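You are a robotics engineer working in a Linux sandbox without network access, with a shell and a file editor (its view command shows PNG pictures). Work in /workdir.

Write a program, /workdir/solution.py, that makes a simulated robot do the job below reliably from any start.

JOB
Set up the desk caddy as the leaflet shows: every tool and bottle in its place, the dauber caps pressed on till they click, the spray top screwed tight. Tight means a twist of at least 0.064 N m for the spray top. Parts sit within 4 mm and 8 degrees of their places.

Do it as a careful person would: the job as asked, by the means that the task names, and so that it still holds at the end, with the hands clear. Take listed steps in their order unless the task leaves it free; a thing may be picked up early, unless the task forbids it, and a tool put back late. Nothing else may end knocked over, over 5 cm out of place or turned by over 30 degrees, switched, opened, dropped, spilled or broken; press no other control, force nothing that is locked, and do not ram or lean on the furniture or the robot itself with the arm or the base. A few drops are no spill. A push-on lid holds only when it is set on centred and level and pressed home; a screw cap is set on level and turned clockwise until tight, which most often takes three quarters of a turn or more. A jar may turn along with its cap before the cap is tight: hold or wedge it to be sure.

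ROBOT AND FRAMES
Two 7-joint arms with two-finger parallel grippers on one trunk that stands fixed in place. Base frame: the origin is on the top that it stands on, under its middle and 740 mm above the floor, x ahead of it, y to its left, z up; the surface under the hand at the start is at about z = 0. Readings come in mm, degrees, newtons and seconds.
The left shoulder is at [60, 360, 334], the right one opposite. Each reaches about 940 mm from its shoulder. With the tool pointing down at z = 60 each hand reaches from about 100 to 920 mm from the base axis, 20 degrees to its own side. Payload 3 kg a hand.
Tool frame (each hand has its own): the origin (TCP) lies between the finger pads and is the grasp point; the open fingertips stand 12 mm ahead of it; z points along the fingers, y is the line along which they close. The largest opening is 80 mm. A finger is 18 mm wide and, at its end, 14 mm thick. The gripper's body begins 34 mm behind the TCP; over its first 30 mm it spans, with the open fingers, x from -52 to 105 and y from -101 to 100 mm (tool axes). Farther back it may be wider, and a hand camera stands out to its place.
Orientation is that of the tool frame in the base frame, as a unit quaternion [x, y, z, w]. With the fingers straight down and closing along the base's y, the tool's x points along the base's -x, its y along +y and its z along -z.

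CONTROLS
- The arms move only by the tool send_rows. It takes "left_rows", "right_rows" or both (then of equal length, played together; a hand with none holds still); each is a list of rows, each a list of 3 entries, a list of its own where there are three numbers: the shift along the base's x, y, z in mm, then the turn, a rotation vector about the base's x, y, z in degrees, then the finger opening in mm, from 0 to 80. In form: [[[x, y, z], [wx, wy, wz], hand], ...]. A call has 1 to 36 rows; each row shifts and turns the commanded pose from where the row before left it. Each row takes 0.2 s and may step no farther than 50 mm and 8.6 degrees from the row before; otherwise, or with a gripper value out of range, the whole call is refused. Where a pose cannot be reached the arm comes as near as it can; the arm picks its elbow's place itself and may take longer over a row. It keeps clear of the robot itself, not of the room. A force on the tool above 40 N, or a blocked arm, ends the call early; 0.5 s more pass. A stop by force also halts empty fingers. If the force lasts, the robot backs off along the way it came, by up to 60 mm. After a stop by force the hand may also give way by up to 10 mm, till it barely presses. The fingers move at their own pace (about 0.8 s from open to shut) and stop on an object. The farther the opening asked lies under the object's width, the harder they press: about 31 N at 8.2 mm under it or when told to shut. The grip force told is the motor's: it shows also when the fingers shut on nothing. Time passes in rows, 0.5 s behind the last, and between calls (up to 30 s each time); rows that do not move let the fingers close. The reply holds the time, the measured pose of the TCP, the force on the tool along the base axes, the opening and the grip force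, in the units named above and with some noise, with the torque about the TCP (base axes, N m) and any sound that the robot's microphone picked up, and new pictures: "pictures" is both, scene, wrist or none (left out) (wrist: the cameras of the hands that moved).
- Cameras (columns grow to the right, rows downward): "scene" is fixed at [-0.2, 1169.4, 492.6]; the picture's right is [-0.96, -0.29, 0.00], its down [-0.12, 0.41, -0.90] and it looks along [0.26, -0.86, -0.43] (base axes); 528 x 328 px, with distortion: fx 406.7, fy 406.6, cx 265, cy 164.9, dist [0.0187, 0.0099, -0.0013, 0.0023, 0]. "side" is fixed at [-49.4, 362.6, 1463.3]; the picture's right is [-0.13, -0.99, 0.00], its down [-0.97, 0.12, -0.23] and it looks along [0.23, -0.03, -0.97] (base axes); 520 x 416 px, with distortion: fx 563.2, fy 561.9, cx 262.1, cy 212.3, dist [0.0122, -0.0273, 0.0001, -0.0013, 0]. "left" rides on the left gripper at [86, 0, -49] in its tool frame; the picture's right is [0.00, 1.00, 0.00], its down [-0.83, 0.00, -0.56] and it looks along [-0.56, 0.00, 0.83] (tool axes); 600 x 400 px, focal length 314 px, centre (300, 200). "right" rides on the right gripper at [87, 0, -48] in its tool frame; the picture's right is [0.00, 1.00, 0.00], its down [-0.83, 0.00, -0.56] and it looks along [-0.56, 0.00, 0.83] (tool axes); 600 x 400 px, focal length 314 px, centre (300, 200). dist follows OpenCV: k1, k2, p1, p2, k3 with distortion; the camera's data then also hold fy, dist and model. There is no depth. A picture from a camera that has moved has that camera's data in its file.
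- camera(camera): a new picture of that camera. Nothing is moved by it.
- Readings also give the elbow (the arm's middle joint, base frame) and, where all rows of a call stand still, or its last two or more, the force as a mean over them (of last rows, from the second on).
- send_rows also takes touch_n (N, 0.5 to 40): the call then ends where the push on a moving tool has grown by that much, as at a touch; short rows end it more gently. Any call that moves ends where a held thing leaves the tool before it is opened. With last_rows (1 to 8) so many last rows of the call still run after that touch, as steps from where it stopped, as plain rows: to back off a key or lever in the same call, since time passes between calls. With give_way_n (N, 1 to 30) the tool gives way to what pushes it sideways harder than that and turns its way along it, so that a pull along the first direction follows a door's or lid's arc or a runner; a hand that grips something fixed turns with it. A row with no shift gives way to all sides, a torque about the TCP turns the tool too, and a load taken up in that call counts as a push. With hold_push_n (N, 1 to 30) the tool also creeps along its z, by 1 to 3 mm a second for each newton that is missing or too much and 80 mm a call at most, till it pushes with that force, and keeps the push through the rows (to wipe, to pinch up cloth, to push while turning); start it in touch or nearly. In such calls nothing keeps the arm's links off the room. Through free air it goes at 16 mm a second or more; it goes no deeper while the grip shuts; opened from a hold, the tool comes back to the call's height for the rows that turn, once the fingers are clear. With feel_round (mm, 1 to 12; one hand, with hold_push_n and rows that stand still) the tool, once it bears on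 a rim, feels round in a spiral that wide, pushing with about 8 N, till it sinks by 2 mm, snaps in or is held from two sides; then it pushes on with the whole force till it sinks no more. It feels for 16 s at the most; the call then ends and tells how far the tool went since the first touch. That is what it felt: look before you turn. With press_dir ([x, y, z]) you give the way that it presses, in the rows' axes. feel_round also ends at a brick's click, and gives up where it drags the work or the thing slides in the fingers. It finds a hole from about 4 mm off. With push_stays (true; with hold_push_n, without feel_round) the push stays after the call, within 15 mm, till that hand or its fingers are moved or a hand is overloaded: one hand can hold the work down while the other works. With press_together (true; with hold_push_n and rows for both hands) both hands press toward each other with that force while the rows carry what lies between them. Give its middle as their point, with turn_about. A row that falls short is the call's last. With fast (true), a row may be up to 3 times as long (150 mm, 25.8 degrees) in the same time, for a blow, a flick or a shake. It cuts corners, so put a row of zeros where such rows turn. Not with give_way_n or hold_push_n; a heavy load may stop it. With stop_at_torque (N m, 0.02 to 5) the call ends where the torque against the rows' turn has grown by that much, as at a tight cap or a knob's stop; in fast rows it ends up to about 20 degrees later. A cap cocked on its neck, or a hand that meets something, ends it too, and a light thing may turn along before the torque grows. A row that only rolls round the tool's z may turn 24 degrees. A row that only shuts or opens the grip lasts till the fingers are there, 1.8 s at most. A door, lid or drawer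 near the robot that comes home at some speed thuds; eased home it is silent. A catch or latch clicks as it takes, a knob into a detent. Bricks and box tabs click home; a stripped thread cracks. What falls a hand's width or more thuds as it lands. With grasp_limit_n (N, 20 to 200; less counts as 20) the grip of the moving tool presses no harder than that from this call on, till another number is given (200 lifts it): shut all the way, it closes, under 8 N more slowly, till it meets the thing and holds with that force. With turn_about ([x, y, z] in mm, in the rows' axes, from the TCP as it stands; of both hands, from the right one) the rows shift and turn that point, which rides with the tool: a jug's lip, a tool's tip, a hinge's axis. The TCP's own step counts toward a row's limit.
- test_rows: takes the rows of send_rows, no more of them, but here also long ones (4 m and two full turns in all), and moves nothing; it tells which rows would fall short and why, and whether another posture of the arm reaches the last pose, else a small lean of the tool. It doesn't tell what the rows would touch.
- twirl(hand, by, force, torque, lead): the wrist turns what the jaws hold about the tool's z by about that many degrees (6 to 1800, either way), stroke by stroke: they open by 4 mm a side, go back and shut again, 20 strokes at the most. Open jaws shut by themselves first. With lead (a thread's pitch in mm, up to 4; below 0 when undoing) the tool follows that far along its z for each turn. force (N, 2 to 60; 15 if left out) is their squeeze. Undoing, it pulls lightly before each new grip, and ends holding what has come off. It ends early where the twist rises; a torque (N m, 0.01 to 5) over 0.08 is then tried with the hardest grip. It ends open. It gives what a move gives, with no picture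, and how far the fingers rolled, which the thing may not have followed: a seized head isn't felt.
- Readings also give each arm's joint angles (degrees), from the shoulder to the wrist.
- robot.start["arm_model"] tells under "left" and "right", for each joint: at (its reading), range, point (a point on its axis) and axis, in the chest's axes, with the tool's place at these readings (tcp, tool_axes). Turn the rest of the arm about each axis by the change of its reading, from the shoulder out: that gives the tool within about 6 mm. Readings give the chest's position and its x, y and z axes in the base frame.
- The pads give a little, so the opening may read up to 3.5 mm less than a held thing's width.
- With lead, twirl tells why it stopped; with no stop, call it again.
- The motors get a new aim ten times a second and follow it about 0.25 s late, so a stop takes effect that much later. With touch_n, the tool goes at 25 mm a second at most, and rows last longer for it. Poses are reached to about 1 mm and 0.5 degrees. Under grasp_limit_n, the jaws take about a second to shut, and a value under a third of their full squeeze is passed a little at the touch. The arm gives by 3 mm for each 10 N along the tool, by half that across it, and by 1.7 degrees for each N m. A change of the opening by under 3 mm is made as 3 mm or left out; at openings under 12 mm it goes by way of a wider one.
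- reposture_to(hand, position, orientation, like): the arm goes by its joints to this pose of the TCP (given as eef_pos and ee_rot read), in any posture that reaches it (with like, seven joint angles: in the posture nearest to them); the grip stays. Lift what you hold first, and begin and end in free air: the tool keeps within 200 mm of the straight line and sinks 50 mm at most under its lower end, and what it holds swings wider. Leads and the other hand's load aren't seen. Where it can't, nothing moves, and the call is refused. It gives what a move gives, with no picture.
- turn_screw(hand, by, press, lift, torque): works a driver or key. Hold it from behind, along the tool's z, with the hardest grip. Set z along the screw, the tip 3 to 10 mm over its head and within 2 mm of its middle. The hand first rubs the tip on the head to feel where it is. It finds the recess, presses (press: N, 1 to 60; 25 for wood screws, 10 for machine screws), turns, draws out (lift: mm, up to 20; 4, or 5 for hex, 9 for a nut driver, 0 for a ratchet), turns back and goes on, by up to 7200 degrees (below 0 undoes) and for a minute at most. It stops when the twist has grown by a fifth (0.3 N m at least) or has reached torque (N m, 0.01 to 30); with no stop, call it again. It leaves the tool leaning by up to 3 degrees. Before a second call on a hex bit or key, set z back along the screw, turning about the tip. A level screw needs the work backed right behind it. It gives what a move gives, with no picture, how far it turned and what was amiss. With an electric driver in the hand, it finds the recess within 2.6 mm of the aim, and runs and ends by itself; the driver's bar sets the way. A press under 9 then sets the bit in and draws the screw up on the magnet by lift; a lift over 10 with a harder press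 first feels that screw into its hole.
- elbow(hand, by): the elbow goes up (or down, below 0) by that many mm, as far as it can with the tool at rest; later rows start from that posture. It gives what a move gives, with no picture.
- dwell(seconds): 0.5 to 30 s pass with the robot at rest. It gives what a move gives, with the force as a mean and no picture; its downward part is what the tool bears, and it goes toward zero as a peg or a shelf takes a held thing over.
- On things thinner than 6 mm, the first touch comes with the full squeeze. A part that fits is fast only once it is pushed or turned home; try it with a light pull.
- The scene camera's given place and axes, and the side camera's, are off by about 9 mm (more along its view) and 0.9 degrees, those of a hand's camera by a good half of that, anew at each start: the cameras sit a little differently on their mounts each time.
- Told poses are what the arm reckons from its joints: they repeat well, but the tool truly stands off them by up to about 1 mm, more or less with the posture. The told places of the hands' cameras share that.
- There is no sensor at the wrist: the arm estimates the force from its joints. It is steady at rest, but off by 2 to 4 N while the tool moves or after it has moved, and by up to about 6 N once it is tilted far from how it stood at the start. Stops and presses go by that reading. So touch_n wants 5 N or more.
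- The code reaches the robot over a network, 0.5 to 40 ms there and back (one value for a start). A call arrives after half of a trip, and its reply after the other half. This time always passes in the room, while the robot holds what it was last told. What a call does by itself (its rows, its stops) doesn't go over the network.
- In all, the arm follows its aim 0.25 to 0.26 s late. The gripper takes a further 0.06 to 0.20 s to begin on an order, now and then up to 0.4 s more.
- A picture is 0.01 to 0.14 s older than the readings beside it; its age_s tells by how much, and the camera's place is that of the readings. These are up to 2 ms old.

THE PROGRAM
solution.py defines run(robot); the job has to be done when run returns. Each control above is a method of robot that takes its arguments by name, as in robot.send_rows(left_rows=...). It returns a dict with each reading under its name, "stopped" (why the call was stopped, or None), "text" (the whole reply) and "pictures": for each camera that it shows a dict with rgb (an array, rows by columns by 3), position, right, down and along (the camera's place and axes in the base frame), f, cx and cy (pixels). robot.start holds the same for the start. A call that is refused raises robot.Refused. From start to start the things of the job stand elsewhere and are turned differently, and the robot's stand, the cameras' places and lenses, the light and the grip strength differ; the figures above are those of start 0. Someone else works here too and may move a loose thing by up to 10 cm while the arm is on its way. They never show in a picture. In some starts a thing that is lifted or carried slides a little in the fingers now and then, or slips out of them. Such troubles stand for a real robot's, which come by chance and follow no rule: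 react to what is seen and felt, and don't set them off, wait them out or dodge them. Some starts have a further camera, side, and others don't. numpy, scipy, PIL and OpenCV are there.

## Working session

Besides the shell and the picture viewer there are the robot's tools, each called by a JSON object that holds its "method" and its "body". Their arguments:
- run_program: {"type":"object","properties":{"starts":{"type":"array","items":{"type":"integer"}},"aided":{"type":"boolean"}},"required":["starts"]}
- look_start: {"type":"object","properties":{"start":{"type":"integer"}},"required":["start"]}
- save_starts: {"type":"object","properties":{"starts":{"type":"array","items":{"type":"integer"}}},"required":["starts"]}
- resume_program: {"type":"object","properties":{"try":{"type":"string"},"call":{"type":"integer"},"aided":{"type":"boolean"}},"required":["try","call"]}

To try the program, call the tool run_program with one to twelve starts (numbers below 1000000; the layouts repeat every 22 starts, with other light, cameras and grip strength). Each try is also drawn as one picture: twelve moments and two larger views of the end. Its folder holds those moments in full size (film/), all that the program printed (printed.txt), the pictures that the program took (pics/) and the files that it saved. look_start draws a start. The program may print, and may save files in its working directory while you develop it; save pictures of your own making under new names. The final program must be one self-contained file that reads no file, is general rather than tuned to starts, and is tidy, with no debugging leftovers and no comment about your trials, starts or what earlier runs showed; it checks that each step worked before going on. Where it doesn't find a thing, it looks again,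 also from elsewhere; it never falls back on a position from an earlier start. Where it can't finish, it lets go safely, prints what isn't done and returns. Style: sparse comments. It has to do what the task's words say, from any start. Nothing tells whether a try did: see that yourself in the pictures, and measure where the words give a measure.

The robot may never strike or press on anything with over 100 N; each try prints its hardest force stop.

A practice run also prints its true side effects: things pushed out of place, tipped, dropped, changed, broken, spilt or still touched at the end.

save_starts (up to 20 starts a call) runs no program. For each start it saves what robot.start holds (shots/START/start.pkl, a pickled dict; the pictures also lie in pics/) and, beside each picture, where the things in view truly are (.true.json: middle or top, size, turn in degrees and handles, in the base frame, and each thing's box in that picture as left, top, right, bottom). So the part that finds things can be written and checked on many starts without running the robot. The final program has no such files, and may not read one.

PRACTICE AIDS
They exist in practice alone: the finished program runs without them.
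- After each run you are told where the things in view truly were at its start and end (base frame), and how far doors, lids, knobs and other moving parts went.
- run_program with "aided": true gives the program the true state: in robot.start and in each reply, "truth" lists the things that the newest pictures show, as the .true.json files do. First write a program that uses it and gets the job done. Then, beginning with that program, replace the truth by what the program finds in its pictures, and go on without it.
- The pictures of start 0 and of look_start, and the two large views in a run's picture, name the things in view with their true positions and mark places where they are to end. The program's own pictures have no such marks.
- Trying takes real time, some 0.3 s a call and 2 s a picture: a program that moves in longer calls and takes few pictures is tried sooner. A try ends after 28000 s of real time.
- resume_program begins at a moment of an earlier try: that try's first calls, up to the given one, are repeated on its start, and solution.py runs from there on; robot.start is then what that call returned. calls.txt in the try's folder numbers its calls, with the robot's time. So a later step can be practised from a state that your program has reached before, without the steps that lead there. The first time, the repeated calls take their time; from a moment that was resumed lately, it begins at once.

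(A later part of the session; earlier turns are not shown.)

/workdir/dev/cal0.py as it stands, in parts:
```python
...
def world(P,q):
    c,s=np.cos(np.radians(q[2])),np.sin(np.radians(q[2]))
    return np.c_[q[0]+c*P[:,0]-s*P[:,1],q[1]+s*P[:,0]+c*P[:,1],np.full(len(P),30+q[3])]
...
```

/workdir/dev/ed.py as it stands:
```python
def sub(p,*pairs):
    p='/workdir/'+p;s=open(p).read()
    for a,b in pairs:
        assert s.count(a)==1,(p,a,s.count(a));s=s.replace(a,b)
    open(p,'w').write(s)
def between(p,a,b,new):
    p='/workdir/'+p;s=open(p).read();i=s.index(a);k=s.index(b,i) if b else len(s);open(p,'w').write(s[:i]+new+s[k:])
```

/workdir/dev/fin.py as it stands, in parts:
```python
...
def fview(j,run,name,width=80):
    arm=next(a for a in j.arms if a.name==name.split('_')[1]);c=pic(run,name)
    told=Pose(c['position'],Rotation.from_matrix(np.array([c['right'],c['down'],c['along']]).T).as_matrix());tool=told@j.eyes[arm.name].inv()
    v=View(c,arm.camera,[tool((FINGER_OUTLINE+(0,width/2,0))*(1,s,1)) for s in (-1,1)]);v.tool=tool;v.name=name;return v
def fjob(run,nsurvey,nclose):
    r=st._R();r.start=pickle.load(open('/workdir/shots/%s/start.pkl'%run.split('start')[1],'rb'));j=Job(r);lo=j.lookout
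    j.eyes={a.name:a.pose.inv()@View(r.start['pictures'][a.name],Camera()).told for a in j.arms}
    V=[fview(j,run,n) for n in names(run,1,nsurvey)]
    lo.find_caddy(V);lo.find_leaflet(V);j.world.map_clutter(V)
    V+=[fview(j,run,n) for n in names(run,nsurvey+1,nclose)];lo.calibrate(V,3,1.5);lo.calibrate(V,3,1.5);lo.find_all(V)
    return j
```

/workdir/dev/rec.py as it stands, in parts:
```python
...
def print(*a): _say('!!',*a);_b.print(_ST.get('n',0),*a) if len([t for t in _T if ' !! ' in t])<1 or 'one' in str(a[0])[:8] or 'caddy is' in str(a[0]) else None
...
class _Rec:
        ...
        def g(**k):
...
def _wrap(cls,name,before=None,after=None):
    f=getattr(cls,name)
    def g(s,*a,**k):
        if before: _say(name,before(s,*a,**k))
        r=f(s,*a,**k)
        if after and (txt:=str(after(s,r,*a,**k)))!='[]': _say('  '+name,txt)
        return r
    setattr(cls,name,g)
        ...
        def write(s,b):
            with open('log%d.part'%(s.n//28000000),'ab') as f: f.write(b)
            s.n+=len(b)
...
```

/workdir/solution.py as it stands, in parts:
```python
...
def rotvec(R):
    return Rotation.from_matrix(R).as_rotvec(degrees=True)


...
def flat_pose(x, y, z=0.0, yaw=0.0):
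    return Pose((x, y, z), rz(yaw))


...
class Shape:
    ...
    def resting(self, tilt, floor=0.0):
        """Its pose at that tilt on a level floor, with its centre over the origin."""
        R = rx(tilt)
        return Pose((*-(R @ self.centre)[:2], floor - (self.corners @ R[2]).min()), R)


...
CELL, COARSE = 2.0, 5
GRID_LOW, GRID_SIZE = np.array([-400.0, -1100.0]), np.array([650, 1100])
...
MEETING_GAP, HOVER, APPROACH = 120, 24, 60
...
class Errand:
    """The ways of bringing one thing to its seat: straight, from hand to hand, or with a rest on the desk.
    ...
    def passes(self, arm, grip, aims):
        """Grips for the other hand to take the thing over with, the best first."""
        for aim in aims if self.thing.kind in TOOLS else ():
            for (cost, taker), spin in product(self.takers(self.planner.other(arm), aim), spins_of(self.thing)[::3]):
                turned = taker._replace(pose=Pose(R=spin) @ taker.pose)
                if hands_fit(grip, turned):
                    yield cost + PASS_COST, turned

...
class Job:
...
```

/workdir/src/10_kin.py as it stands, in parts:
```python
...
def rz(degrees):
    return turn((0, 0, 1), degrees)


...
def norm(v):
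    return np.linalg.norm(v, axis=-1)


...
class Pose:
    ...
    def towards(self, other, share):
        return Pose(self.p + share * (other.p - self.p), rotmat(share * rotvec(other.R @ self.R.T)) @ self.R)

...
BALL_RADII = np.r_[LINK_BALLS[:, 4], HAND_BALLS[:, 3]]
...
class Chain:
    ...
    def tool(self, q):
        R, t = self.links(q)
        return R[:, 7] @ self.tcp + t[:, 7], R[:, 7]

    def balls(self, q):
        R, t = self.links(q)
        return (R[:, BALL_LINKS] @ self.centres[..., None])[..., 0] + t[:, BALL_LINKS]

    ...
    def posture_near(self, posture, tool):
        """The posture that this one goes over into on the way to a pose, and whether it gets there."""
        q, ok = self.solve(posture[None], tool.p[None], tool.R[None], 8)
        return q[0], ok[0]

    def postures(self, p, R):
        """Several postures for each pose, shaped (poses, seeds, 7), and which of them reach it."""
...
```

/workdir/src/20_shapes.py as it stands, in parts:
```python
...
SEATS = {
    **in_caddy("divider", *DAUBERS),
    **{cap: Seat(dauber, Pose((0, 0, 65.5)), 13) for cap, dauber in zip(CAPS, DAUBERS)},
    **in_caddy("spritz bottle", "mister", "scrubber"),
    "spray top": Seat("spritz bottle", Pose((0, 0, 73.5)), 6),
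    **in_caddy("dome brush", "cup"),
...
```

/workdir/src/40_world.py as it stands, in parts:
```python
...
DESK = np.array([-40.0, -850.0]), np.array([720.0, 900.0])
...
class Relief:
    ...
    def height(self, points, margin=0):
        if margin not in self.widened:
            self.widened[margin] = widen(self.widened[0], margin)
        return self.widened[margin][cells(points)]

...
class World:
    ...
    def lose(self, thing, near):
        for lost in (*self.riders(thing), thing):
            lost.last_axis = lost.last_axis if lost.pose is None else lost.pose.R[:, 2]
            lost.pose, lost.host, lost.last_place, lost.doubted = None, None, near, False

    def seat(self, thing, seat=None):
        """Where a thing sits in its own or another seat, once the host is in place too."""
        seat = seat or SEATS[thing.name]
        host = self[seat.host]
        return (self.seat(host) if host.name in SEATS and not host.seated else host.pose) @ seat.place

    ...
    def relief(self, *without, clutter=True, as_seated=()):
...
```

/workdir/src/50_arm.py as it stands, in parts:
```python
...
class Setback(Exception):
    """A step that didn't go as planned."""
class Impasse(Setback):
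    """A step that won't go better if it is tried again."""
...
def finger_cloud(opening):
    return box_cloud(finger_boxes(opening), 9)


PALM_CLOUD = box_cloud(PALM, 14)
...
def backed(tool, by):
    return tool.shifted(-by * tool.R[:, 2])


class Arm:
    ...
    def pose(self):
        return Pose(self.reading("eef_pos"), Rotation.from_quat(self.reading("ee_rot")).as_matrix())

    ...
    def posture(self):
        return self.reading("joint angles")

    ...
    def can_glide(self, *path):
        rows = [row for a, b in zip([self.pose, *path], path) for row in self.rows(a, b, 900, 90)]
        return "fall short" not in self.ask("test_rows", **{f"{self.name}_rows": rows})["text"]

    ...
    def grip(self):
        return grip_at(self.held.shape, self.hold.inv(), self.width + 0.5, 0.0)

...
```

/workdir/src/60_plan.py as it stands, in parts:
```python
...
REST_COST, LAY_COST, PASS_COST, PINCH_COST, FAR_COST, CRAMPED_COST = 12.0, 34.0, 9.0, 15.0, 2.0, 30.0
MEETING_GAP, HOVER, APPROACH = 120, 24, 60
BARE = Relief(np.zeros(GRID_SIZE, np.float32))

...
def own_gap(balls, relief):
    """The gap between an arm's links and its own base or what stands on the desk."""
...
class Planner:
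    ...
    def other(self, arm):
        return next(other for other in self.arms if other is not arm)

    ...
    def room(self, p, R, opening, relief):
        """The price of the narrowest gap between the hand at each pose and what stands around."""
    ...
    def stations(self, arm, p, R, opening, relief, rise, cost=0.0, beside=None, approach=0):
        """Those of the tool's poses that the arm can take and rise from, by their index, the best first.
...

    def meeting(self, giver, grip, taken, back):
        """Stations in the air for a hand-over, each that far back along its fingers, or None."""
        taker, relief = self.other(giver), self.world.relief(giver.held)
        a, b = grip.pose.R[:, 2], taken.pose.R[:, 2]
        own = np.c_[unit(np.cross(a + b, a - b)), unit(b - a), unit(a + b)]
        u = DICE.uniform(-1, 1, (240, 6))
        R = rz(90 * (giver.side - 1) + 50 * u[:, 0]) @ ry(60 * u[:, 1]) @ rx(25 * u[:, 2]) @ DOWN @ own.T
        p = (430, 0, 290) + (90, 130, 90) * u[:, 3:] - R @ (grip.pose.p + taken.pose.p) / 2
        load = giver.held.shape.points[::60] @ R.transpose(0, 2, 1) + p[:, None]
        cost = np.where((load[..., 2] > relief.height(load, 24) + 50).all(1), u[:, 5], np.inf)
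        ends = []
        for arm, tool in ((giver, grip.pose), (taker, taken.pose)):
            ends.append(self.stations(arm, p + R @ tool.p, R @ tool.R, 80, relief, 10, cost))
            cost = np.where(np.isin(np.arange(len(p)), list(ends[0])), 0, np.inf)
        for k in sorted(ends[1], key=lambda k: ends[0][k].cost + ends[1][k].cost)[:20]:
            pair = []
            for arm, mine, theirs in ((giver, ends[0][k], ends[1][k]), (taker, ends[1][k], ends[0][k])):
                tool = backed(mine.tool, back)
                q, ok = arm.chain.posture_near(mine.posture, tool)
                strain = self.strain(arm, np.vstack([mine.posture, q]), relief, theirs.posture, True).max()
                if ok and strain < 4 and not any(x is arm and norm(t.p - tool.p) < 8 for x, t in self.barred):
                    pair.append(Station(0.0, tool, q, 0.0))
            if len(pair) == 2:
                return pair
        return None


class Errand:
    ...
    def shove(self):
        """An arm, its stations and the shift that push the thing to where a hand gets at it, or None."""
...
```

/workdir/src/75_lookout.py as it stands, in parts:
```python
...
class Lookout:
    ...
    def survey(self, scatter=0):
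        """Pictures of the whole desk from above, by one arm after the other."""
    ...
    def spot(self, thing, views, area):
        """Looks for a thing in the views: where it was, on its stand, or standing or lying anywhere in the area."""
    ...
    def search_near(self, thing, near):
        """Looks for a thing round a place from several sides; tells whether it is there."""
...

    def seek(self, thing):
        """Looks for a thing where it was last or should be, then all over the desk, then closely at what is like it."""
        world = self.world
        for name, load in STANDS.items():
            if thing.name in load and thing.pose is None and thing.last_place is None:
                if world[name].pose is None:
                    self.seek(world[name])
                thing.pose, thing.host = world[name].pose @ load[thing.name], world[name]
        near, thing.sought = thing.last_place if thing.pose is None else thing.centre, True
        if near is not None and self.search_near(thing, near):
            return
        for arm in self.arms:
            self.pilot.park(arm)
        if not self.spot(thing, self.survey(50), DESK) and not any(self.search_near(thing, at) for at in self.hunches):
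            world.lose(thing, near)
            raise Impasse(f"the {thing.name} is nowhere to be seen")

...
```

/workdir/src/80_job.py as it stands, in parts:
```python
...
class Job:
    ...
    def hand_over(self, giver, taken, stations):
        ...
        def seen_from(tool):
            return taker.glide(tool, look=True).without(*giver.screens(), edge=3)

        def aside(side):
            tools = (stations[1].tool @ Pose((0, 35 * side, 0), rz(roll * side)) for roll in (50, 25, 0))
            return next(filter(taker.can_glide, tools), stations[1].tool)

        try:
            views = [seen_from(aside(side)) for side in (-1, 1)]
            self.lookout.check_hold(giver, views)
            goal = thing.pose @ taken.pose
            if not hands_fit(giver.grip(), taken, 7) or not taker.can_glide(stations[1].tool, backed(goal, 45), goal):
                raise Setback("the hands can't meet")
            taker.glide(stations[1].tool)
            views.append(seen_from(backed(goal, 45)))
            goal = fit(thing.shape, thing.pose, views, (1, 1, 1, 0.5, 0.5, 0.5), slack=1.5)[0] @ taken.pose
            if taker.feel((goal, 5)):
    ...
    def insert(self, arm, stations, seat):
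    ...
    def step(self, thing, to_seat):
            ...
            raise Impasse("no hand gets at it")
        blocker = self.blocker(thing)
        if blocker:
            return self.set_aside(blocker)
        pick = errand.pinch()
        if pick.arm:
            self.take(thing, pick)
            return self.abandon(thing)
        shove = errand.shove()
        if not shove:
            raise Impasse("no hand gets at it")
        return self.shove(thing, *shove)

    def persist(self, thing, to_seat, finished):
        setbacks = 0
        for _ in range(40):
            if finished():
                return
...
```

View /workdir/view/d660.png

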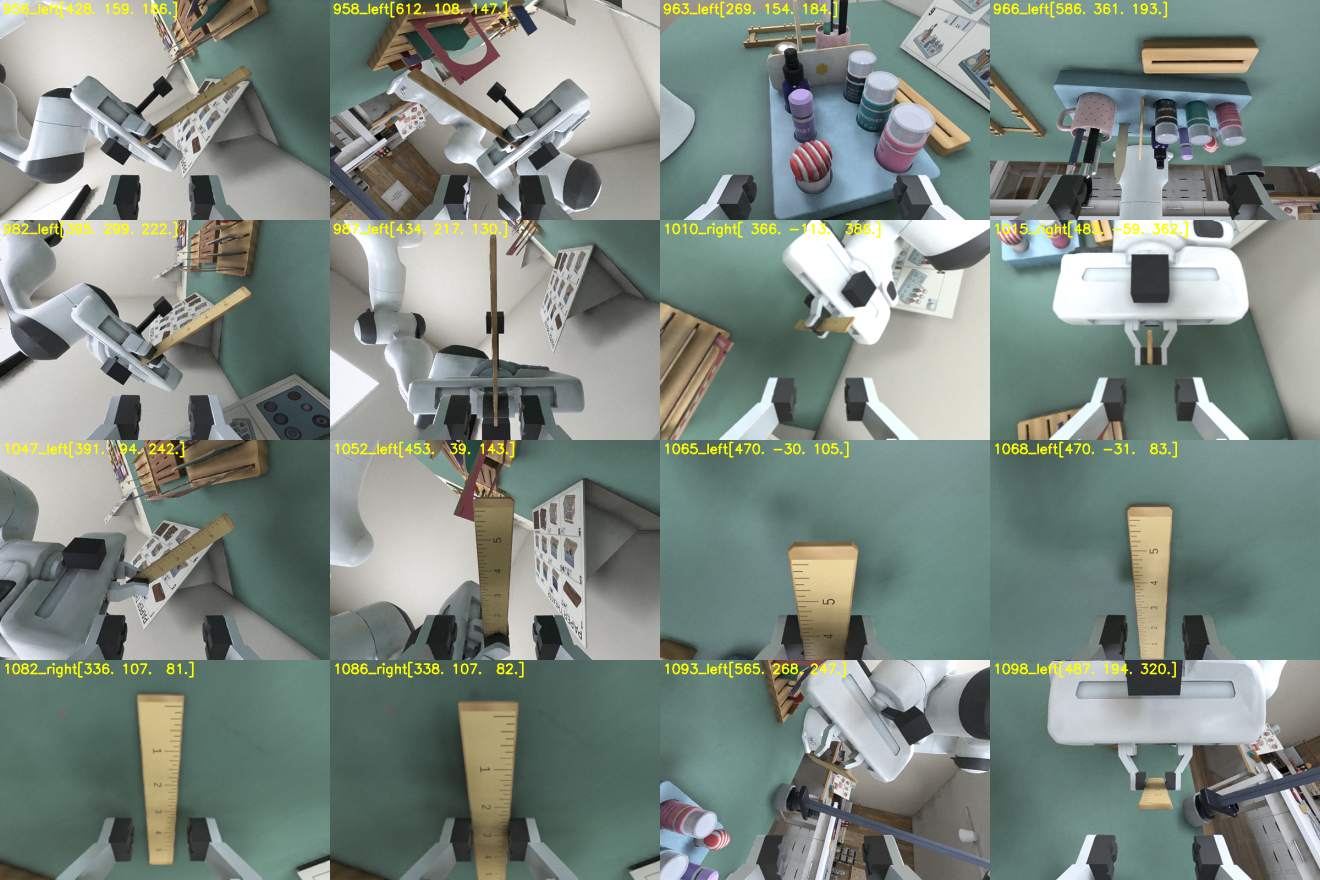

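```bash
cd /workdir/dev; export OMP_NUM_THREADS=1; cat > t_b660.py <<'E'
from fin import *
R='060_start660';j=fjob(R,46,90);W=j.world
for n in SEATS:
    if n=='ruler': break
    W[n].pose=W.seat(W[n]);W[n].host=W[SEATS[n].host]
print('wall',W.wall,'leaflet',np.round(W['leaflet'].pose(W['leaflet'].shape.corners)).tolist())
rl=W.relief(W['ruler']);rk=W.relief(W['ruler'],clutter=False);arm=j.arms[0]
def show(name,tool):
    pts=tool(np.vstack([PALM_CLOUD,finger_cloud(30)]))
    gaps=[(m,round(float((pts[:,2]-rl.height(pts,m)).min())),round(float((pts[:,2]-rk.height(pts,m)).min()))) for m in (0,8,14,24)]
    print(name,np.round(tool.p),'z',np.round(tool.R[:,2],2),'x',np.round(tool.R[:,0],2),'max x',round(float(pts[:,0].max())),'min z',round(float(pts[:,2].min())),gaps)
T={n:fview(j,R,n).tool for n in ('956_left','958_left','982_left','984_left','987_left','1047_left','1049_left','1093_left','1095_left')}
for n,t in T.items(): show(n,t)
for s in (0.25,0.5,0.75): show(s,T['956_left'].towards(T['958_left'],s))
for n in ('956_left','958_left'):
    q,ok=arm.chain.postures(T[n].p[None],T[n].R[None])
    for qq in q[ok]:
        b=arm.chain.balls(qq[None]);print(n,np.round(qq),'gap',np.round(own_gap(b,rl)),'max x',round(float((b[0,:,0]+BALL_RADII).max())))
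E
timeout 500 python t_b660.py; cd ..; awk '$1>=895 && $1<=925' runs/060_start660/calls.txt | awk '{printf "%s:%s:%s ", $1,$2,substr($4,1,4)}'; sed -n 1,50p src/50_arm.py
```

```text
wall 703.6611633330316 leaflet [[552.0, 289.0, 0.0], [552.0, 289.0, 0.0], [550.0, 289.0, 1.0], [550.0, 289.0, 1.0], [554.0, 79.0, 0.0], [550.0, 499.0, 0.0], [548.0, 499.0, 1.0], [552.0, 79.0, 1.0], [704.0, 80.0, 260.0], [700.0, 500.0, 260.0], [698.0, 500.0, 261.0], [702.0, 80.0, 261.0], [702.0, 290.0, 260.0], [702.0, 290.0, 260.0], [700.0, 290.0, 261.0], [700.0, 290.0, 261.0]]
956_left [483.  81. 213.] z [-0.3 -0.9 -0.2] x [-0.8  0.4 -0.4] max x 592 min z 122 [(0, 89, 89), (8, 75, 75), (14, 64, 64), (24, 47, 47)]
958_left [545.  61. 202.] z [-0.3 -0.9 -0.2] x [ 0.6  0.  -0.8] max x 669 min z 122 [(0, -28, -28), (8, -42, -42), (14, -53, -53), (24, -70, -70)]
982_left [468. 232. 218.] z [-0.2 -1.  -0.1] x [-1.   0.2  0. ] max x 538 min z 118 [(0, 98, 98), (8, 98, 98), (14, 98, 98), (24, 98, 98)]
984_left [520. 223. 173.] z [-0.2 -1.  -0.1] x [ 0.2  0.  -1. ] max x 647 min z 65 [(0, -6, -6), (8, -20, -20), (14, -31, -31), (24, -48, -48)]
987_left [477. 154. 193.] z [-0.2 -1.  -0.1] x [-0.6  0.2 -0.8] max x 597 min z 101 [(0, 75, 75), (8, 61, 61), (14, 51, 51), (24, 33, 33)]
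1047_left [462.  24. 238.] z [-0.2 -0.9 -0.4] x [-0.9  0.3 -0.2] max x 543 min z 157 [(0, 157, 157), (8, 157, 157), (14, 157, 157), (24, 157, 157)]
1049_left [525.  23. 208.] z [-0.2 -0.9 -0.4] x [ 0.5  0.3 -0.8] max x 650 min z 135 [(0, 55, 55), (8, 41, 41), (14, 30, 30), (24, 12, 12)]
1093_left [468. 249. 243.] z [-0.3 -0.9 -0.2] x [ 0.9 -0.3 -0.1] max x 601 min z 150 [(0, 133, 133), (8, 132, 132), (14, 124, 124), (24, 106, 106)]
1095_left [417. 255. 290.] z [-0.3 -0.9 -0.2] x [-0.2 -0.2  1. ] max x 551 min z 248 [(0, 178, 178), (8, 177, 177), (14, 177, 177), (24, 101, 101)]
0.25 [498.  76. 210.] z [-0.3 -0.9 -0.2] x [-0.5  0.4 -0.8] max x 629 min z 131 [(0, 59, 59), (8, 45, 45), (14, 35, 35), (24, 17, 17)]
0.5 [514.  71. 208.] z [-0.3 -0.9 -0.2] x [-0.1  0.3 -0.9] max x 647 min z 114 [(0, 28, 28), (8, 14, 14), (14, 4, 4), (24, -14, -14)]
0.75 [529.  66. 205.] z [-0.3 -0.9 -0.2] x [ 0.3  0.2 -0.9] max x 663 min z 112 [(0, 24, 24), (8, 10, 10), (14, -1, -1), (24, -17, -17)]
956_left [  0.  18.  11. 130.  75.  81. -84.] gap [109.] max x 611
956_left [-70.  99.  79. 135. -31.  44. -15.] gap [38.] max x 604
956_left [ 45.  22. -36. 130.  84.  94. -86.] gap [109.] max x 615
956_left [-64.  69.  78. 136.  15.  40. -48.] gap [109.] max x 604
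956_left [ 122.  -50. -107.  134.   41.   49.  -66.] gap [109.] max x 604
956_left [ 140.  -28. -126.  131.   63.   66.  -79.] gap [109.] max x 604
958_left [  -6.   26.   21.  119.   72.   74. -178.] gap [18.] max x 657
958_left [ -61.   99.   81.  124.  -31.   44. -114.] gap [18.] max x 657
958_left [  29.   26.  -18.  119.   83.   87. -181.] gap [18.] max x 659
958_left [ -56.   73.   76.  125.    9.   39. -142.] gap [18.] max x 657
958_left [  54.   34.  -47.  119.   93.  100. -181.] gap [18.] max x 659
958_left [  63.   41.  -57.  119.   98.  107. -181.] gap [18.] max x 658
895:1592.2:send 896:1592.2:test 897:1594.5:send 898:1594.6:test 899:1598.1:send 900:1598.8:send 901:1600.9:send 902:1602.2:test 903:1610.2:send 904:1611.2:send 905:1612.2:test 906:1618.6:send 907:1620.2:send 908:1628.3:test 909:1629.2:send 910:1634.1:repo 911:1634.1:test 912:1634.8:send 913:1635.0:test 914:1638.7:send 915:1639.1:test 916:1639.8:send 917:1640.9:send 918:1644.2:repo 919:1644.2:test 920:1645.1:send 921:1646.2:send 922:1646.2:test 923:1648.6:send 924:1648.6:test 925:1652.1:send # ---------------------------------------------------------------- arms

# Boxes in the tool's frame; a finger's y counts outward from its pad.
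FINGER = np.array([((-9, 0, -4), (9, 14.5, 12)), ((-10, 0, -12), (10, 18, -4)), ((-10, 0, -20), (10, 22, -12)),
                   ((-11, 2, -34), (11, 27, -20))], float)
PALM = np.array([((-21, -102, -50), (21, 102, -34)), ((-26, -102, -75), (26, 102, -50)),
                 ((-32, -102, -105), (32, 102, -75)), ((-52, -18, -86), (-20, 18, -42)),
                 ((82, -16, -54), (99, 16, -46)), ((72, -16, -64), (106, 16, -54)), ((72, -16, -88), (111, 16, -64)),
                 ((20, -8, -100), (75, 8, -60))], float)
FINGER_OUTLINE = np.array([(side * x, y, z) for side in (-1, 1) for x, y, z in (
    (9, 0, 12), (9, 14, 12), (9, 0, -6), (11, 20, -6), (12, 4, -30), (15, 60, -34))], float)
ROUND = unit(np.array([way for way in product((-1.0, 0, 1), repeat=3) if any(way)]))
EYE = Pose((86, 0, -49), ry(-34.2))

Station = namedtuple("Station", "cost tool posture strain")
Grip = namedtuple("Grip", "pose width opening cost play", defaults=[4.5])


class Setback(Exception):
    """A step that didn't go as planned."""


class Impasse(Setback):
    """A step that won't go better if it is tried again."""


class NoWay(Setback):
    """A move that the arm can't make."""


class Bump(Setback):
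    """The hand or its load met something at this place."""

    def __init__(self, arm):
        super().__init__(f"the {arm.name} hand met something")
        self.place = arm.pose.p


class Dropped(Setback):
    def __init__(self, arm):
        super().__init__(f"it slipped out of the {arm.name} hand")
        self.arm = arm


def finger_boxes(opening):
    one = FINGER + (0, opening / 2, 0)
    return np.vstack([one, np.sort(one * (1, -1, 1), axis=1)])


def within(boxes, points, margin):
```

```bash
cd /workdir; python - <<'E'
import sys; sys.path.insert(0,'dev')
from ed import sub
sub('src/60_plan.py',
('''    def meeting(self, giver, grip, taken, back):
''','''    def sidelong(self, arm, tool, side):
        """A pose beside this one for a look from that side, rolled as far as there is room."""
        relief = self.world.relief(self.other(arm).held)
        for roll in (SIDE_ROLL, SIDE_ROLL / 2, 0):
            shares = side * np.linspace(0.25, 1, 4)
            p, R = tool(np.outer(shares, (0, SIDE_STEP, 0))), tool.R @ rz(roll * shares)
            beside = Pose(p[-1], R[-1])
            links = own_gap(arm.chain.balls(arm.chain.posture_near(arm.posture, beside)[0][None]), relief)[0]
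            if links > 5 and not self.room(p, R, 80, relief).any() and arm.can_glide(beside):
                return beside
        return tool

    def meeting(self, giver, grip, taken, back):
'''),
('''        for arm, tool in ((giver, grip.pose), (taker, taken.pose)):
            ends.append(self.stations(arm, p + R @ tool.p, R @ tool.R, 80, relief, 10, cost))
''','''        for side in (-1, 1):
            tool = taken.pose @ Pose((0, side * SIDE_STEP, -back), rz(side * SIDE_ROLL))
            cost += np.minimum(self.room(p + R @ tool.p, R @ tool.R, 80, relief), 2)
        for arm, tool in ((giver, grip.pose), (taker, taken.pose)):
            cost = cost + self.room(p + R @ backed(tool, back).p, R @ tool.R, 80, relief)
            ends.append(self.stations(arm, p + R @ tool.p, R @ tool.R, 80, relief, 10, cost))
'''),
('''MEETING_GAP, HOVER, APPROACH = 120, 24, 60
''','''MEETING_GAP, SIDE_STEP, SIDE_ROLL, HOVER, APPROACH = 120, 35, 50, 24, 60
'''))
sub('src/80_job.py',
('''        def aside(side):
            tools = (stations[1].tool @ Pose((0, 35 * side, 0), rz(roll * side)) for roll in (50, 25, 0))
            return next(filter(taker.can_glide, tools), stations[1].tool)

''',''),
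('''seen_from(aside(side)) for side''','''seen_from(self.planner.sidelong(taker, stations[1].tool, side)) for side'''),
('''        shove = errand.shove()
        if not shove:
            raise Impasse("no hand gets at it")
        return self.shove(thing, *shove)
''','''        shove = errand.shove()
        if shove:
            return self.shove(thing, *shove)
        # What is out of reach hasn't had a close look, and may only be a lookalike.
        place = thing.centre
        self.lookout.seek(thing, widely=True)
        if norm(thing.centre - place) < 30:
            raise Impasse("no hand gets at it")
'''))
sub('src/75_lookout.py',
('''    def seek(self, thing):
''','''    def seek(self, thing, widely=False):
'''),
('''        if near is not None and self.search_near(thing, near):
            return
''','''        if near is not None and not widely and self.search_near(thing, near):
            return
'''),
('''        if not self.spot(thing, self.survey(50), DESK) and not any(self.search_near(thing, at) for at in self.hunches):
            world.lose''','''        found = self.spot(thing, self.survey(50), DESK)
        if not found and not any(self.search_near(thing, at) for at in self.hunches + [near] * widely):
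            world.lose'''))
E
grep -n "def __call__" -A3 src/10_kin.py | head; sed -n 1,136p src/75_lookout.py | sed -n 1,50p; sed -n 116,136p src/75_lookout.py; grep -n "seek" dev/*.py | grep -v "^dev/t_" | head
python - <<'E'
import re,glob
L=[l.split() for l in open('/workdir/runs/060_start670/calls.txt')]
run=0
for i,l in enumerate(L):
    if l[3]=='send_rows': run+=1
    else:
        if run>25: print('sends',run,'ending at',l[0],l[1])
        run=0
import collections
for lo in range(0,len(L),200): print(lo,L[lo][1],dict(collections.Counter(l[3][:4] for l in L[lo:lo+200])))
E
```

```text
79:    def __call__(self, points):
80-        return np.asarray(points, float) @ self.R.T + self.p
81-
82-    def inv(self):
# ---------------------------------------------------------------- looking

SURVEY = [(440, y) for y in (665, 475, 285, 95)] + [(200, y) for y in (95, 285, 475, 665)]


def around(point, by):
    return np.maximum(point[:2] - by, DESK[0]), np.minimum(point[:2] + by, DESK[1])


class Lookout:
    def __init__(self, pilot):
        self.pilot, self.planner = pilot, pilot.planner
        self.world, self.arms = self.planner.world, self.planner.arms
        self.hunches = []

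    def backdrop(self, arm):
        """The robot's own parts, where this arm's camera might take them for something else."""
        screens = arm.link_screens()[:17] + self.planner.other(arm).link_screens()
        return screens + [part.corners.reshape(-1, 3) for part in SHAPES["mast"].parts]

    def survey(self, scatter=0):
        """Pictures of the whole desk from above, by one arm after the other."""
        views = []
        for arm in self.arms:
            for x, y in SURVEY + DICE.uniform(-scatter, scatter, (len(SURVEY), 2)):
                for yaw in (0, -35, 35, -70):
                    R = tool_axes(yaw * arm.side, 34 if x < 320 else 28 - scatter / 5)
                    tool = Pose((x, y * arm.side, 420) - R @ EYE.p, R)
                    q, ok = (v[0] for v in arm.chain.postures(tool.p[None], R[None]))
                    ok &= arm.chain.slack(q) > 4
                    if ok.any() and arm.swing(tool, q[ok.argmax()]):
                        views.append(arm.look().without(*self.backdrop(arm), edge=1))
                        break
            arm.swing(arm.berth.tool, arm.berth.posture)
        return views

    def look_at(self, point, distances, taken=(), arms=None, alone=True):
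        """A new view of a point, by the free hand that has it easiest."""
        options = []
        alone = alone and not any(arm.held for arm in self.arms)
        for arm in arms or self.planner.free_arms():
            stations = self.planner.viewpoints(arm, point, distances, taken, alone)
            if stations:
                options.append((stations[0].cost + 2 * arm.parked, arm, stations))
        if not options:
            raise NoWay("there is nowhere to look from")
        _, arm, stations = min(options, key=lambda option: option[0])
        self.pilot.travel(arm, stations, opening=80, alone=alone)
        return arm.look()

                for rider, place in STANDS.get(name, {}).items() if thing.pose else ():
                    pose, sure = world.settle(world[rider], thing.pose @ place, views, world.relief(clutter=False), 2)
                    if sure > LIKELY:
                        world[rider].pose, world[rider].host = pose, thing
        world.map_clutter(views)
        for thing in world.things.values():
            if thing.pose is not None:
                world.explain_clutter(thing)

    def sight(self, thing, views, enough=CERTAIN):
        """Tells whether the views show the thing about where it should be, and notes exactly where."""
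        relief = self.world.relief(thing, clutter=False)
        pose, sure = self.world.settle(thing, thing.pose, views, relief)
        if not sure:
            # With no clear edge in sight, the colours have to tell.
            like, seen = self.world.likeness(thing, thing.pose, views, relief)
            pose, sure = thing.pose, 0.6 * like * (seen > 0.1)
        if sure > enough:
            self.world.move(thing, pose)
            thing.doubted = False
            if thing.kind == "cup" and thing.seated and abs(twist(pose.R @ self.world.seat(thing).R.T)) > 6:
dev/hooks.py:11:_wrap(Lookout,'seek',lambda s,t,*a:t.name,lambda s,r,t,*a:_pd(t.pose))
sends 882 ending at 1283 1537.8
0 1.4 {'send': 103, 'repo': 53, 'test': 44}
200 360.8 {'test': 59, 'send': 116, 'repo': 25}
400 712.0 {'send': 200}
600 893.8 {'send': 200}
800 1079.2 {'send': 200}
1000 1267.6 {'send': 200}
1200 1456.0 {'send': 141, 'test': 28, 'repo': 31}
1400 1774.5 {'repo': 77, 'test': 35, 'send': 88}
1600 2098.4 {'repo': 26, 'test': 87, 'send': 66}
```

```bash
cd /workdir; cat dev/hooks.py | cut -c1-220 | head -50; for d in runs/05[0-4]_start{472,494,516,582,604,626}; do [ -f $d/trace.txt ] && { echo $d; grep -i "screw\|twists" $d/trace.txt | cut -c1-260 | head -3; }; done; ls runs/060_start670/pics | grep png | sort -n | awk -F_ '$1>380 && $1<1400' | tr '\n' ' '; awk '$1>=385 && $1<=450' runs/060_start670/calls.txt | awk '{printf "%s:%s:%s ", $1,$2,substr($4,1,4)}'
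```

```text
_wrap(Job,'take',lambda s,t,p:f'{t.name} {p.arm.name} {_gd(p.grip.pose)} c{p.cost:.1f} at {_pd(t.pose)}')
_wrap(Job,'insert',lambda s,a,st,seat:f'{a.held.name} {a.name} {_gd(a.hold.inv())} c{st[0].cost:.1f}')
_wrap(Job,'hand_over',lambda s,a,g,st:f'{a.held.name} {a.name} {_gd(a.hold.inv())} -> {_gd(g.pose)}')
_wrap(Job,'put_down',lambda s,a,st,p:f'{a.held.name} {a.name} {_pd(p)}')
_wrap(Job,'shove',lambda s,t,a,st,sh:f'{t.name} {a.name} {sh.round()}')
_wrap(Job,'put_back',lambda s,a:a.held.name)
_wrap(Job,'press',lambda s,c:c.name)
_wrap(Job,'set_aside',lambda s,c:c.name)
_wrap(Job,'screw',lambda s,a:'',lambda s,r,a:(s.world['spray top'].fast,np.round([np.mean(s.world['spray top'].twists[k:k+8]) for k in range(0,len(s.world['spray top'].twists),8)],2)))
_wrap(Job,'aim',None,lambda s,r,a,seat:f'{(r[0].p-a.pose.p).round(1)} {rotvec(r[0].R@a.pose.R.T).round(1)} {r[1]}')
_wrap(Lookout,'seek',lambda s,t,*a:t.name,lambda s,r,t,*a:_pd(t.pose))
_wrap(Lookout,'inspect',lambda s:'')
_wrap(Lookout,'calibrate',None,lambda s,r,*a:str([np.r_[x.camera.error.p,rotvec(x.camera.error.R)].round(1).tolist() for x in s.arms])+_pd(s.world['caddy'].pose))
_wrap(World,'find',None,lambda s,r,t,*a,**k:f'{t.name} {_pd(r[0])} {r[1]:.2f}')
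_sight=Lookout.sight
def _sight2(s,t,v,*a):
    p0=t.pose;pose,sure=s.world.settle(t,t.pose,v,s.world.relief(t,clutter=False))
    _say('  sight',t.name,(pose(t.shape.centre)-p0(t.shape.centre)).round(1),'%.1f'%twist(pose.R@p0.R.T),'%.2f'%sure);return _sight(s,t,v,*a)
Lookout.sight=_sight2
_ch=Lookout.check_hold
def _ch2(s,a,v,*x,**k):
    h0,t0=a.taken[0],a.taken;r=_ch(s,a,v,*x,**k);t=a.held;rel=s.world.relief(t,clutter=False)
    _say('  hold',(a.taken[1].R.T@(a.hold.p-h0.p)).round(1),rotvec(a.hold.R@h0.R.T).round(1),'like %.2f'%s.world.likeness(t,t.pose,v,rel)[0],'own' if v[0].camera is a.camera else 'wit%d'%len(v),'w',a.width,'SLID'*(a.take
Lookout.check_hold=_ch2
_wrap(Arm,'feel',None,lambda s,r,*l,**k:f'{r} left {(s.pose.p-l[-1][0].p).round(1)} F{s.reading("contact_force").round()}')
_wrap(Arm,'bear',None,lambda s,r,*l,**k:f'{s.pose.p.round(1)} F{s.reading("contact_force").round()} Tz{s.reading("wrist_torque")[2]}')
_wrap(Pilot,'travel',None,lambda s,r,a,*l,**k:f'{a.name} {a.pose.p.round()} c{r.cost:.1f} q{a.posture.round().astype(int).tolist()}')
_wrap(Lookout,'audit',None,lambda s,r,v:[t.name for t in s.world.things.values() if t.doubted])
runs/050_start472
632 t1021 screw 
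951 t1335   screw (True, array([-0.1 , -0.05, -0.06, -0.09, -0.06, -0.02,  0.13,  0.08,  0.12]))
runs/051_start494
366 t714 screw 
810 t1150   screw (True, array([-0.18, -0.13, -0.12, -0.12, -0.16, -0.1 , -0.06,  0.03]))
runs/051_start516
450 t909 screw 
703 t1165   screw (True, array([-0.14, -0.12, -0.17, -0.17, -0.16, -0.13, -0.09, -0.07, -0.02,  0.02]))
runs/052_start582
454 t918 screw 
652 t1122   screw (True, array([-0.16, -0.22, -0.17, -0.19, -0.23, -0.19, -0.08, -0.08]))
runs/053_start604
422 t791 screw 
640 t1013   screw (True, array([0.11, 0.11, 0.07, 0.1 , 0.09, 0.11, 0.18, 0.18, 0.2 ]))
runs/054_start604
387 t703 screw 
588 t908   screw (True, array([0.06, 0.07, 0.11, 0.1 , 0.08, 0.11, 0.21, 0.17]))
runs/054_start626
405 t784 screw 
724 t1094   screw (True, array([-0.02,  0.  , -0.05, -0.04, -0.04, -0.07,  0.08,  0.11,  0.  ]))
382_right.png 386_right.png 389_right.png 394_right.png 397_right.png 401_right.png 404_right.png 408_right.png 412_right.png 416_right.png 423_right.png 426_right.png 429_right.png 433_right.png 442_right.png 1342_right.png 1345_right.png 1349_right.png 1360_right.png 1364_right.png 1373_left.png 1377_left.png 1380_left.png 1382_left.png 1386_left.png 385:690.1:send 386:690.4:test 387:692.7:send 388:693.6:send 389:695.3:send 390:695.7:test 391:696.4:send 392:699.3:repo 393:699.3:test 394:700.0:send 395:700.4:test 396:704.5:send 397:705.4:send 398:709.5:send 399:711.1:send 400:711.1:test 401:712.0:send 402:712.9:send 403:713.8:send 404:714.8:send 405:715.6:send 406:716.6:send 407:717.5:send 408:718.4:send 409:719.7:send 410:720.4:send 411:721.3:send 412:722.4:send 413:723.3:send 414:724.2:send 415:725.1:send 416:726.0:send 417:727.0:send 418:727.9:send 419:728.8:send 420:729.7:send 421:730.6:send 422:731.5:send 423:732.2:send 424:733.1:send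 425:734.0:send 426:734.9:send 427:735.8:send 428:736.7:send 429:737.6:send 430:738.5:send 431:739.4:send 432:740.4:send 433:741.3:send 434:742.2:send 435:743.1:send 436:743.8:send 437:744.7:send 438:745.6:send 439:746.5:send 440:747.4:send 441:748.3:send 442:749.2:send 443:750.1:send 444:751.0:send 445:751.9:send 446:752.8:send 447:753.8:send 448:755.2:send 449:755.9:send 450:756.8:send 
```

```bash
cd /workdir; sed -i "s/_wrap(Lookout,'seek',lambda s,t,\*a:t.name,lambda s,r,t,\*a:_pd(t.pose))/_wrap(Lookout,'seek',lambda s,t,*a,**k:t.name,lambda s,r,t,*a,**k:_pd(t.pose))/" dev/hooks.py
cat >> dev/hooks.py <<'E'
_wrap(Planner,'sidelong',None,lambda s,r,a,t,side:f'{a.name} side {side} roll {norm(rotvec(r.R@t.R.T)):.0f} step {norm(r.p-t.p):.0f} at {r.p.round()}')
E
cat dev/build.py; python dev/build.py dev; cat >> solution.py <<'E'

_gb=Job.get_bearings
def _gb2(s):
    _gb(s);t=s.world['dome brush'];w=s.world
    k=np.argwhere(w.bulk);xy=GRID_LOW+k*CELL;xy=xy[(abs(xy[:,1])<500)&(xy[:,0]>300)]
    c=xy[norm(xy-xy.mean(0)).argmin()]
    t.pose=flat_pose(c[0],c[1],0,0)@t.shape.resting(150);print('planted',c)
Job.get_bearings=_gb2
E
python -m py_compile solution.py; cd dev; export OMP_NUM_THREADS=1; cat > t_m660.py <<'E'
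from fin import *
R='060_start660';j=fjob(R,46,90);W=j.world
for n in SEATS:
    if n=='ruler': break
    W[n].pose=W.seat(W[n]);W[n].host=W[SEATS[n].host]
k=np.argwhere(W.bulk);xy=GRID_LOW+k*CELL;xy=xy[(abs(xy[:,1])<500)&(xy[:,0]>300)];print('phantom at',xy[norm(xy-xy.mean(0)).argmin()])
t=W['ruler'];e=Errand(j.planner,t,W.seat(t));P=j.planner
rd=j.arms[0].readings
for giver in j.arms:
    taker=P.other(giver);giver.held=t;n=ok=0;rolls=[];t0=time.time()
    for grip in [g for g in e.grips if g.cost<2.2][::4][:14]:
        for cost,taken in islice(e.passes(giver,grip,['seat','pass']),2):
            m=P.meeting(giver,grip,taken,MEETING_GAP);n+=1;ok+=bool(m)
            if m:
                rd[taker.name+'_joint angles']=m[1].posture;rd[taker.name+'_eef_pos']=m[1].tool.p;rd[taker.name+'_ee_rot']=Rotation.from_matrix(m[1].tool.R).as_quat()
                if hasattr(P,'sidelong'): rolls.append([round(float(norm(rotvec(P.sidelong(taker,m[1].tool,s).R@m[1].tool.R.T)))) for s in (-1,1)])
    print(giver.name,ok,'of',n,rolls,f'{time.time()-t0:.0f}s');giver.held=None
E
head -12 v.py; timeout 280 python t_m660.py
```

```text
"""build.py final | dev [extra files...]"""
import sys,glob
mode=sys.argv[1];extra=sys.argv[2:]
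parts=[open(p).read() for p in sorted(glob.glob('/workdir/src/*.py'))+extra]
if mode!='final': parts.append(open('/workdir/dev/rec.py').read().replace('HOOKS',open('/workdir/dev/hooks.py').read()))
open('/workdir/solution.py','w').write('\n\n'.join(p.strip('\n')+'\n' for p in parts))
import sys,glob,time; sys.path.insert(0,'/workdir/dev')
from lg import *
np.set_printoptions(suppress=True,precision=1,linewidth=200)
for _f in sorted(glob.glob('/workdir/src/[1-9]*.py')): exec(compile(open(_f).read(),_f,'exec'))
def tpose(r,h): return Pose(r[h+'_eef_pos'],Rotation.from_quat(r[h+'_ee_rot']).as_matrix())
def fing(r,h):
    T=tpose(r,h);w=r[h+'_width']/2
    return [T([(x*a,s*(w+y),z) for x in(-1,1) for a,y,z in((9,0,12),(9,14,12),(9,0,-6),(11,20,-6),(12,4,-30),(15,60,-34))]) for s in(-1,1)]
def views_of(L,cams=None):
    cams=cams or {h:Camera() for h in HANDS}
    V=[]
    for i,h,r in shots(L):
phantom at [732. -98.]
left 22 of 24 [[50, 0], [50, 50], [50, 50], [50, 50], [50, 50], [50, 50], [50, 0], [50, 0], [50, 50], [0, 50], [50, 50], [50, 50], [50, 50], [50, 50], [50, 50], [50, 50], [50, 50], [50, 50], [50, 0], [50, 50], [50, 50], [50, 50]] 33s
right 22 of 22 [[50, 50], [50, 0], [50, 50], [50, 0], [50, 50], [50, 50], [50, 50], [50, 50], [50, 50], [50, 50], [50, 50], [50, 50], [50, 50], [50, 50], [50, 50], [50, 50], [50, 50], [50, 50], [50, 50], [50, 50], [50, 0], [50, 50]] 24s
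```

```bash
cd /workdir; python - <<'E'
import sys; sys.path.insert(0,'dev')
from ed import sub
sub('src/80_job.py',
('''        # What is out of reach hasn't had a close look, and may only be a lookalike.
        place = thing.centre
        self.lookout.seek(thing, widely=True)
        if norm(thing.centre - place) < 30:
            raise Impasse("no hand gets at it")
''','''        # What lies out of reach hasn't had a close look, and may only be a lookalike.
        place = thing.centre
        if thing.host is None:
            self.world.lose(thing, place)
            self.lookout.seek(thing, widely=True)
        raise Impasse("no hand gets at it") if norm(thing.centre - place) < 30 else Setback("it isn't where it seemed")
'''))
E
cd dev; export OMP_NUM_THREADS=1; python - <<'E'
s=open('t_m660.py').read()
s=s.replace("                if hasattr(P,'sidelong'): rolls","""                for side in (-1,1):
                    if norm(rotvec(P.sidelong(taker,m[1].tool,side).R@m[1].tool.R.T))<40:
                        rl=W.relief(t);out=[]
                        for roll in (50,25,0):
                            sh=side*np.linspace(.25,1,4);p,Rr=m[1].tool(np.outer(sh,(0,35,0))),m[1].tool.R@rz(roll*sh);q,o=taker.chain.posture_near(taker.posture,Pose(p[-1],Rr[-1]))
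                            out.append((round(float(own_gap(taker.chain.balls(q[None]),rl)[0])),bool(o),P.room(p,Rr,80,rl).tolist()))
                        print(taker.name,side,np.round(m[1].tool.p),round(float(own_gap(taker.chain.balls(taker.posture[None]),rl)[0])),out)
                if hasattr(P,'sidelong'): rolls""")
open('t_m660b.py','w').write(s)
E
timeout 280 python t_m660b.py
```

```text
phantom at [732. -98.]
right 1 [419. -44. 286.] 136 [(127, True, [0.0, 1.0, 0.0, 0.0]), (127, True, [0.0, 1.0, 1.0, 1.0]), (127, True, [0.0, 0.0, 0.0, 1.0])]
right 1 [414. -44. 258.] 101 [(115, True, [1.0, 8.0, 1.0, 0.0]), (115, True, [0.0, 3.0, inf, inf]), (115, True, [0.0, 0.0, 1.0, 3.0])]
right 1 [ 473. -132.  314.] 128 [(95, True, [0.0, 1.0, 0.0, 0.0]), (95, True, [0.0, 0.0, 1.0, 1.0]), (95, True, [0.0, 0.0, 0.0, 0.0])]
right -1 [482. -36. 240.] 30 [(-1775, True, [0.0, 0.0, 0.0, 0.0]), (-1775, True, [0.0, 0.0, 0.0, 0.0]), (-1775, True, [0.0, 0.0, 0.0, 0.0])]
right 1 [518. -65. 256.] 27 [(-19, True, [0.0, 0.0, 0.0, 0.0]), (-19, True, [0.0, 0.0, 0.0, 0.0]), (-19, True, [0.0, 0.0, 0.0, 0.0])]
left 22 of 24 [[50, 0], [50, 50], [50, 50], [50, 50], [50, 50], [50, 50], [50, 0], [50, 0], [50, 50], [0, 50], [50, 50], [50, 50], [50, 50], [50, 50], [50, 50], [50, 50], [50, 50], [50, 50], [50, 0], [50, 50], [50, 50], [50, 50]] 36s
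left 1 [461. 118. 239.] 66 [(4, True, [0.0, 0.0, 0.0, 0.0]), (4, True, [0.0, 0.0, 0.0, 0.0]), (4, True, [0.0, 0.0, 0.0, 0.0])]
left 1 [445. 214. 188.] 42 [(-22, True, [0.0, 0.0, 0.0, 0.0]), (-22, True, [0.0, 0.0, 0.0, 0.0]), (-22, True, [0.0, 0.0, 0.0, 0.0])]
left 1 [479. 188. 266.] 108 [(-1651, True, [0.0, 0.0, 0.0, 0.0]), (-1651, True, [0.0, 0.0, 0.0, 0.0]), (-1651, True, [0.0, 0.0, 0.0, 0.0])]
right 22 of 22 [[50, 50], [50, 0], [50, 50], [50, 0], [50, 50], [50, 50], [50, 50], [50, 50], [50, 50], [50, 50], [50, 50], [50, 50], [50, 50], [50, 50], [50, 50], [50, 50], [50, 50], [50, 50], [50, 50], [50, 50], [50, 0], [50, 50]] 29s
```

```bash
cd /workdir; python - <<'E'
import sys; sys.path.insert(0,'dev')
from ed import sub
sub('src/60_plan.py',
('''        relief = self.world.relief(self.other(arm).held)
        for roll in (SIDE_ROLL, SIDE_ROLL / 2, 0):
            shares = side * np.linspace(0.25, 1, 4)
            p, R = tool(np.outer(shares, (0, SIDE_STEP, 0))), tool.R @ rz(roll * shares)
''','''        relief, shares = self.world.relief(self.other(arm).held), side * np.linspace(0.25, 1, 4)
        for roll, step in product((SIDE_ROLL, SIDE_ROLL / 2, 0), (SIDE_STEP, 0)):
            p, R = tool(np.outer(shares, (0, step, 0))), tool.R @ rz(roll * shares)
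'''))
E
python dev/build.py dev; cat >> solution.py <<'E'

_gb=Job.get_bearings
def _gb2(s):
    _gb(s);t=s.world['dome brush'];w=s.world
    k=np.argwhere(w.bulk);xy=GRID_LOW+k*CELL;xy=xy[(abs(xy[:,1])<500)&(xy[:,0]>300)]
    c=xy[norm(xy-xy.mean(0)).argmin()]
    t.pose=flat_pose(c[0],c[1],0,0)@t.shape.resting(150);print('planted',c)
Job.get_bearings=_gb2
E
python -m py_compile solution.py
```

```text
(no output)
```

{"method": "run_program", "body": {"starts": [660,678], "aided": true}}

```text
start 660: the program ran to its end; ended at 2411 s after 1288 calls; force stops 0; side effects: none; picture: runs/062_start660/film.png
truly, at the start (base frame, mm): desk caddy middle [320.0, 344.0, 15.0], turned -91.0 degrees; spotted cup middle [456.0, 462.0, 39.0], turned -85.0 degrees; dome brush middle [184.0, 210.0, 28.0], turned -17.0 degrees; caddy divider middle [444.0, 296.0, 44.0], turned -86.0 degrees; pocket ruler middle [256.0, 636.0, 16.0], turned 176.0 degrees; paper creaser middle [345.0, 639.0, 17.0], turned 176.0 degrees; black dauber middle [443.0, -27.0, 39.0], turned 28.0 degrees; teal dauber middle [500.0, 126.0, 39.0], turned -143.0 degrees; pink dauber middle [519.0, 32.0, 39.0], turned -134.0 degrees; spritz bottle middle [530.0, -115.0, 40.0], turned -2.0 degrees; mini mister middle [437.0, 168.0, 41.0], turned -65.0 degrees; stamp scrubber middle [340.0, 137.0, 31.0], turned 5.0 degrees; mop brush middle [211.0, 632.0, 20.0], turned 176.0 degrees; glue pen middle [302.0, 646.0, 20.0], turned 176.0 degrees; detail brush middle [389.0, 629.0, 19.0], turned 176.0 degrees; dauber cap middle [159.0, 444.0, 10.0], turned 11.0 degrees
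truly, at the end (base frame, mm): desk caddy middle [321.0, 345.0, 15.0], turned -91.0 degrees; spotted cup middle [361.0, 449.0, 45.0], turned -90.0 degrees; dome brush middle [281.0, 454.0, 34.0], turned 146.0 degrees; caddy divider middle [322.0, 365.0, 46.0], turned 179.0 degrees; pocket ruler middle [263.0, 397.0, 81.0], turned -91.0 degrees; paper creaser middle [299.0, 397.0, 71.0], turned -91.0 degrees; black dauber middle [364.0, 328.0, 45.0], turned 101.0 degrees; teal dauber middle [363.0, 279.0, 45.0], turned -53.0 degrees; pink dauber middle [362.0, 229.0, 45.0], turned -129.0 degrees; spritz bottle middle [282.0, 330.0, 46.0], turned -38.0 degrees; mini mister middle [281.0, 280.0, 47.0], turned -20.0 degrees; stamp scrubber middle [280.0, 229.0, 37.0], turned 4.0 degrees; mop brush middle [374.0, 429.0, 94.0], turned 78.0 degrees; glue pen middle [348.0, 428.0, 73.0], turned 92.0 degrees; detail brush middle [362.0, 451.0, 85.0], turned 128.0 degrees; dauber cap middle [364.0, 328.0, 80.0], turned 13.0 degrees
1288 The caddy is set up.

start 678: the program ran to its end; ended at 2310 s after 1171 calls; force stops 0; side effects: none; picture: runs/062_start678/film.png
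truly, at the start (base frame, mm): desk caddy middle [304.0, 313.0, 15.0], turned -87.0 degrees; spotted cup middle [539.0, 633.0, 39.0], turned -136.0 degrees; dome brush middle [539.0, 26.0, 28.0], turned 30.0 degrees; caddy divider middle [451.0, 279.0, 44.0], turned -92.0 degrees; pocket ruler middle [235.0, 579.0, 16.0], turned 170.0 degrees; paper creaser middle [323.0, 574.0, 17.0], turned 170.0 degrees; black dauber middle [388.0, 45.0, 39.0], turned 94.0 degrees; teal dauber middle [122.0, 118.0, 39.0], turned 105.0 degrees; pink dauber middle [321.0, 79.0, 39.0], turned -37.0 degrees; spritz bottle middle [257.0, 34.0, 40.0], turned 39.0 degrees; mini mister middle [537.0, -53.0, 41.0], turned -94.0 degrees; stamp scrubber middle [331.0, -51.0, 31.0], turned 176.0 degrees; mop brush middle [189.0, 580.0, 20.0], turned 170.0 degrees; glue pen middle [281.0, 585.0, 20.0], turned 170.0 degrees; detail brush middle [366.0, 559.0, 19.0], turned 170.0 degrees; dauber cap middle [454.0, 119.0, 10.0], turned -12.0 degrees
truly, at the end (base frame, mm): desk caddy middle [305.0, 314.0, 15.0], turned -86.0 degrees; spotted cup middle [334.0, 420.0, 45.0], turned -87.0 degrees; dome brush middle [721.0, 32.0, 28.0], turned -30.0 degrees; caddy divider middle [303.0, 334.0, 46.0], turned 4.0 degrees; pocket ruler middle [241.0, 362.0, 81.0], turned -87.0 degrees; paper creaser middle [278.0, 364.0, 71.0], turned -86.0 degrees; black dauber middle [348.0, 301.0, 45.0], turned 37.0 degrees; teal dauber middle [351.0, 251.0, 45.0], turned 97.0 degrees; pink dauber middle [355.0, 200.0, 45.0], turned -48.0 degrees; spritz bottle middle [266.0, 296.0, 46.0], turned 176.0 degrees; mini mister middle [269.0, 246.0, 47.0], turned -90.0 degrees; stamp scrubber middle [272.0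, 196.0, 37.0], turned -31.0 degrees; mop brush middle [348.0, 399.0, 94.0], turned -23.0 degrees; glue pen middle [323.0, 400.0, 73.0], turned 93.0 degrees; detail brush middle [334.0, 422.0, 85.0], turned 107.0 degrees; dauber cap middle [348.0, 301.0, 80.0], turned 37.0 degrees
1171 Not done: dome brush
```

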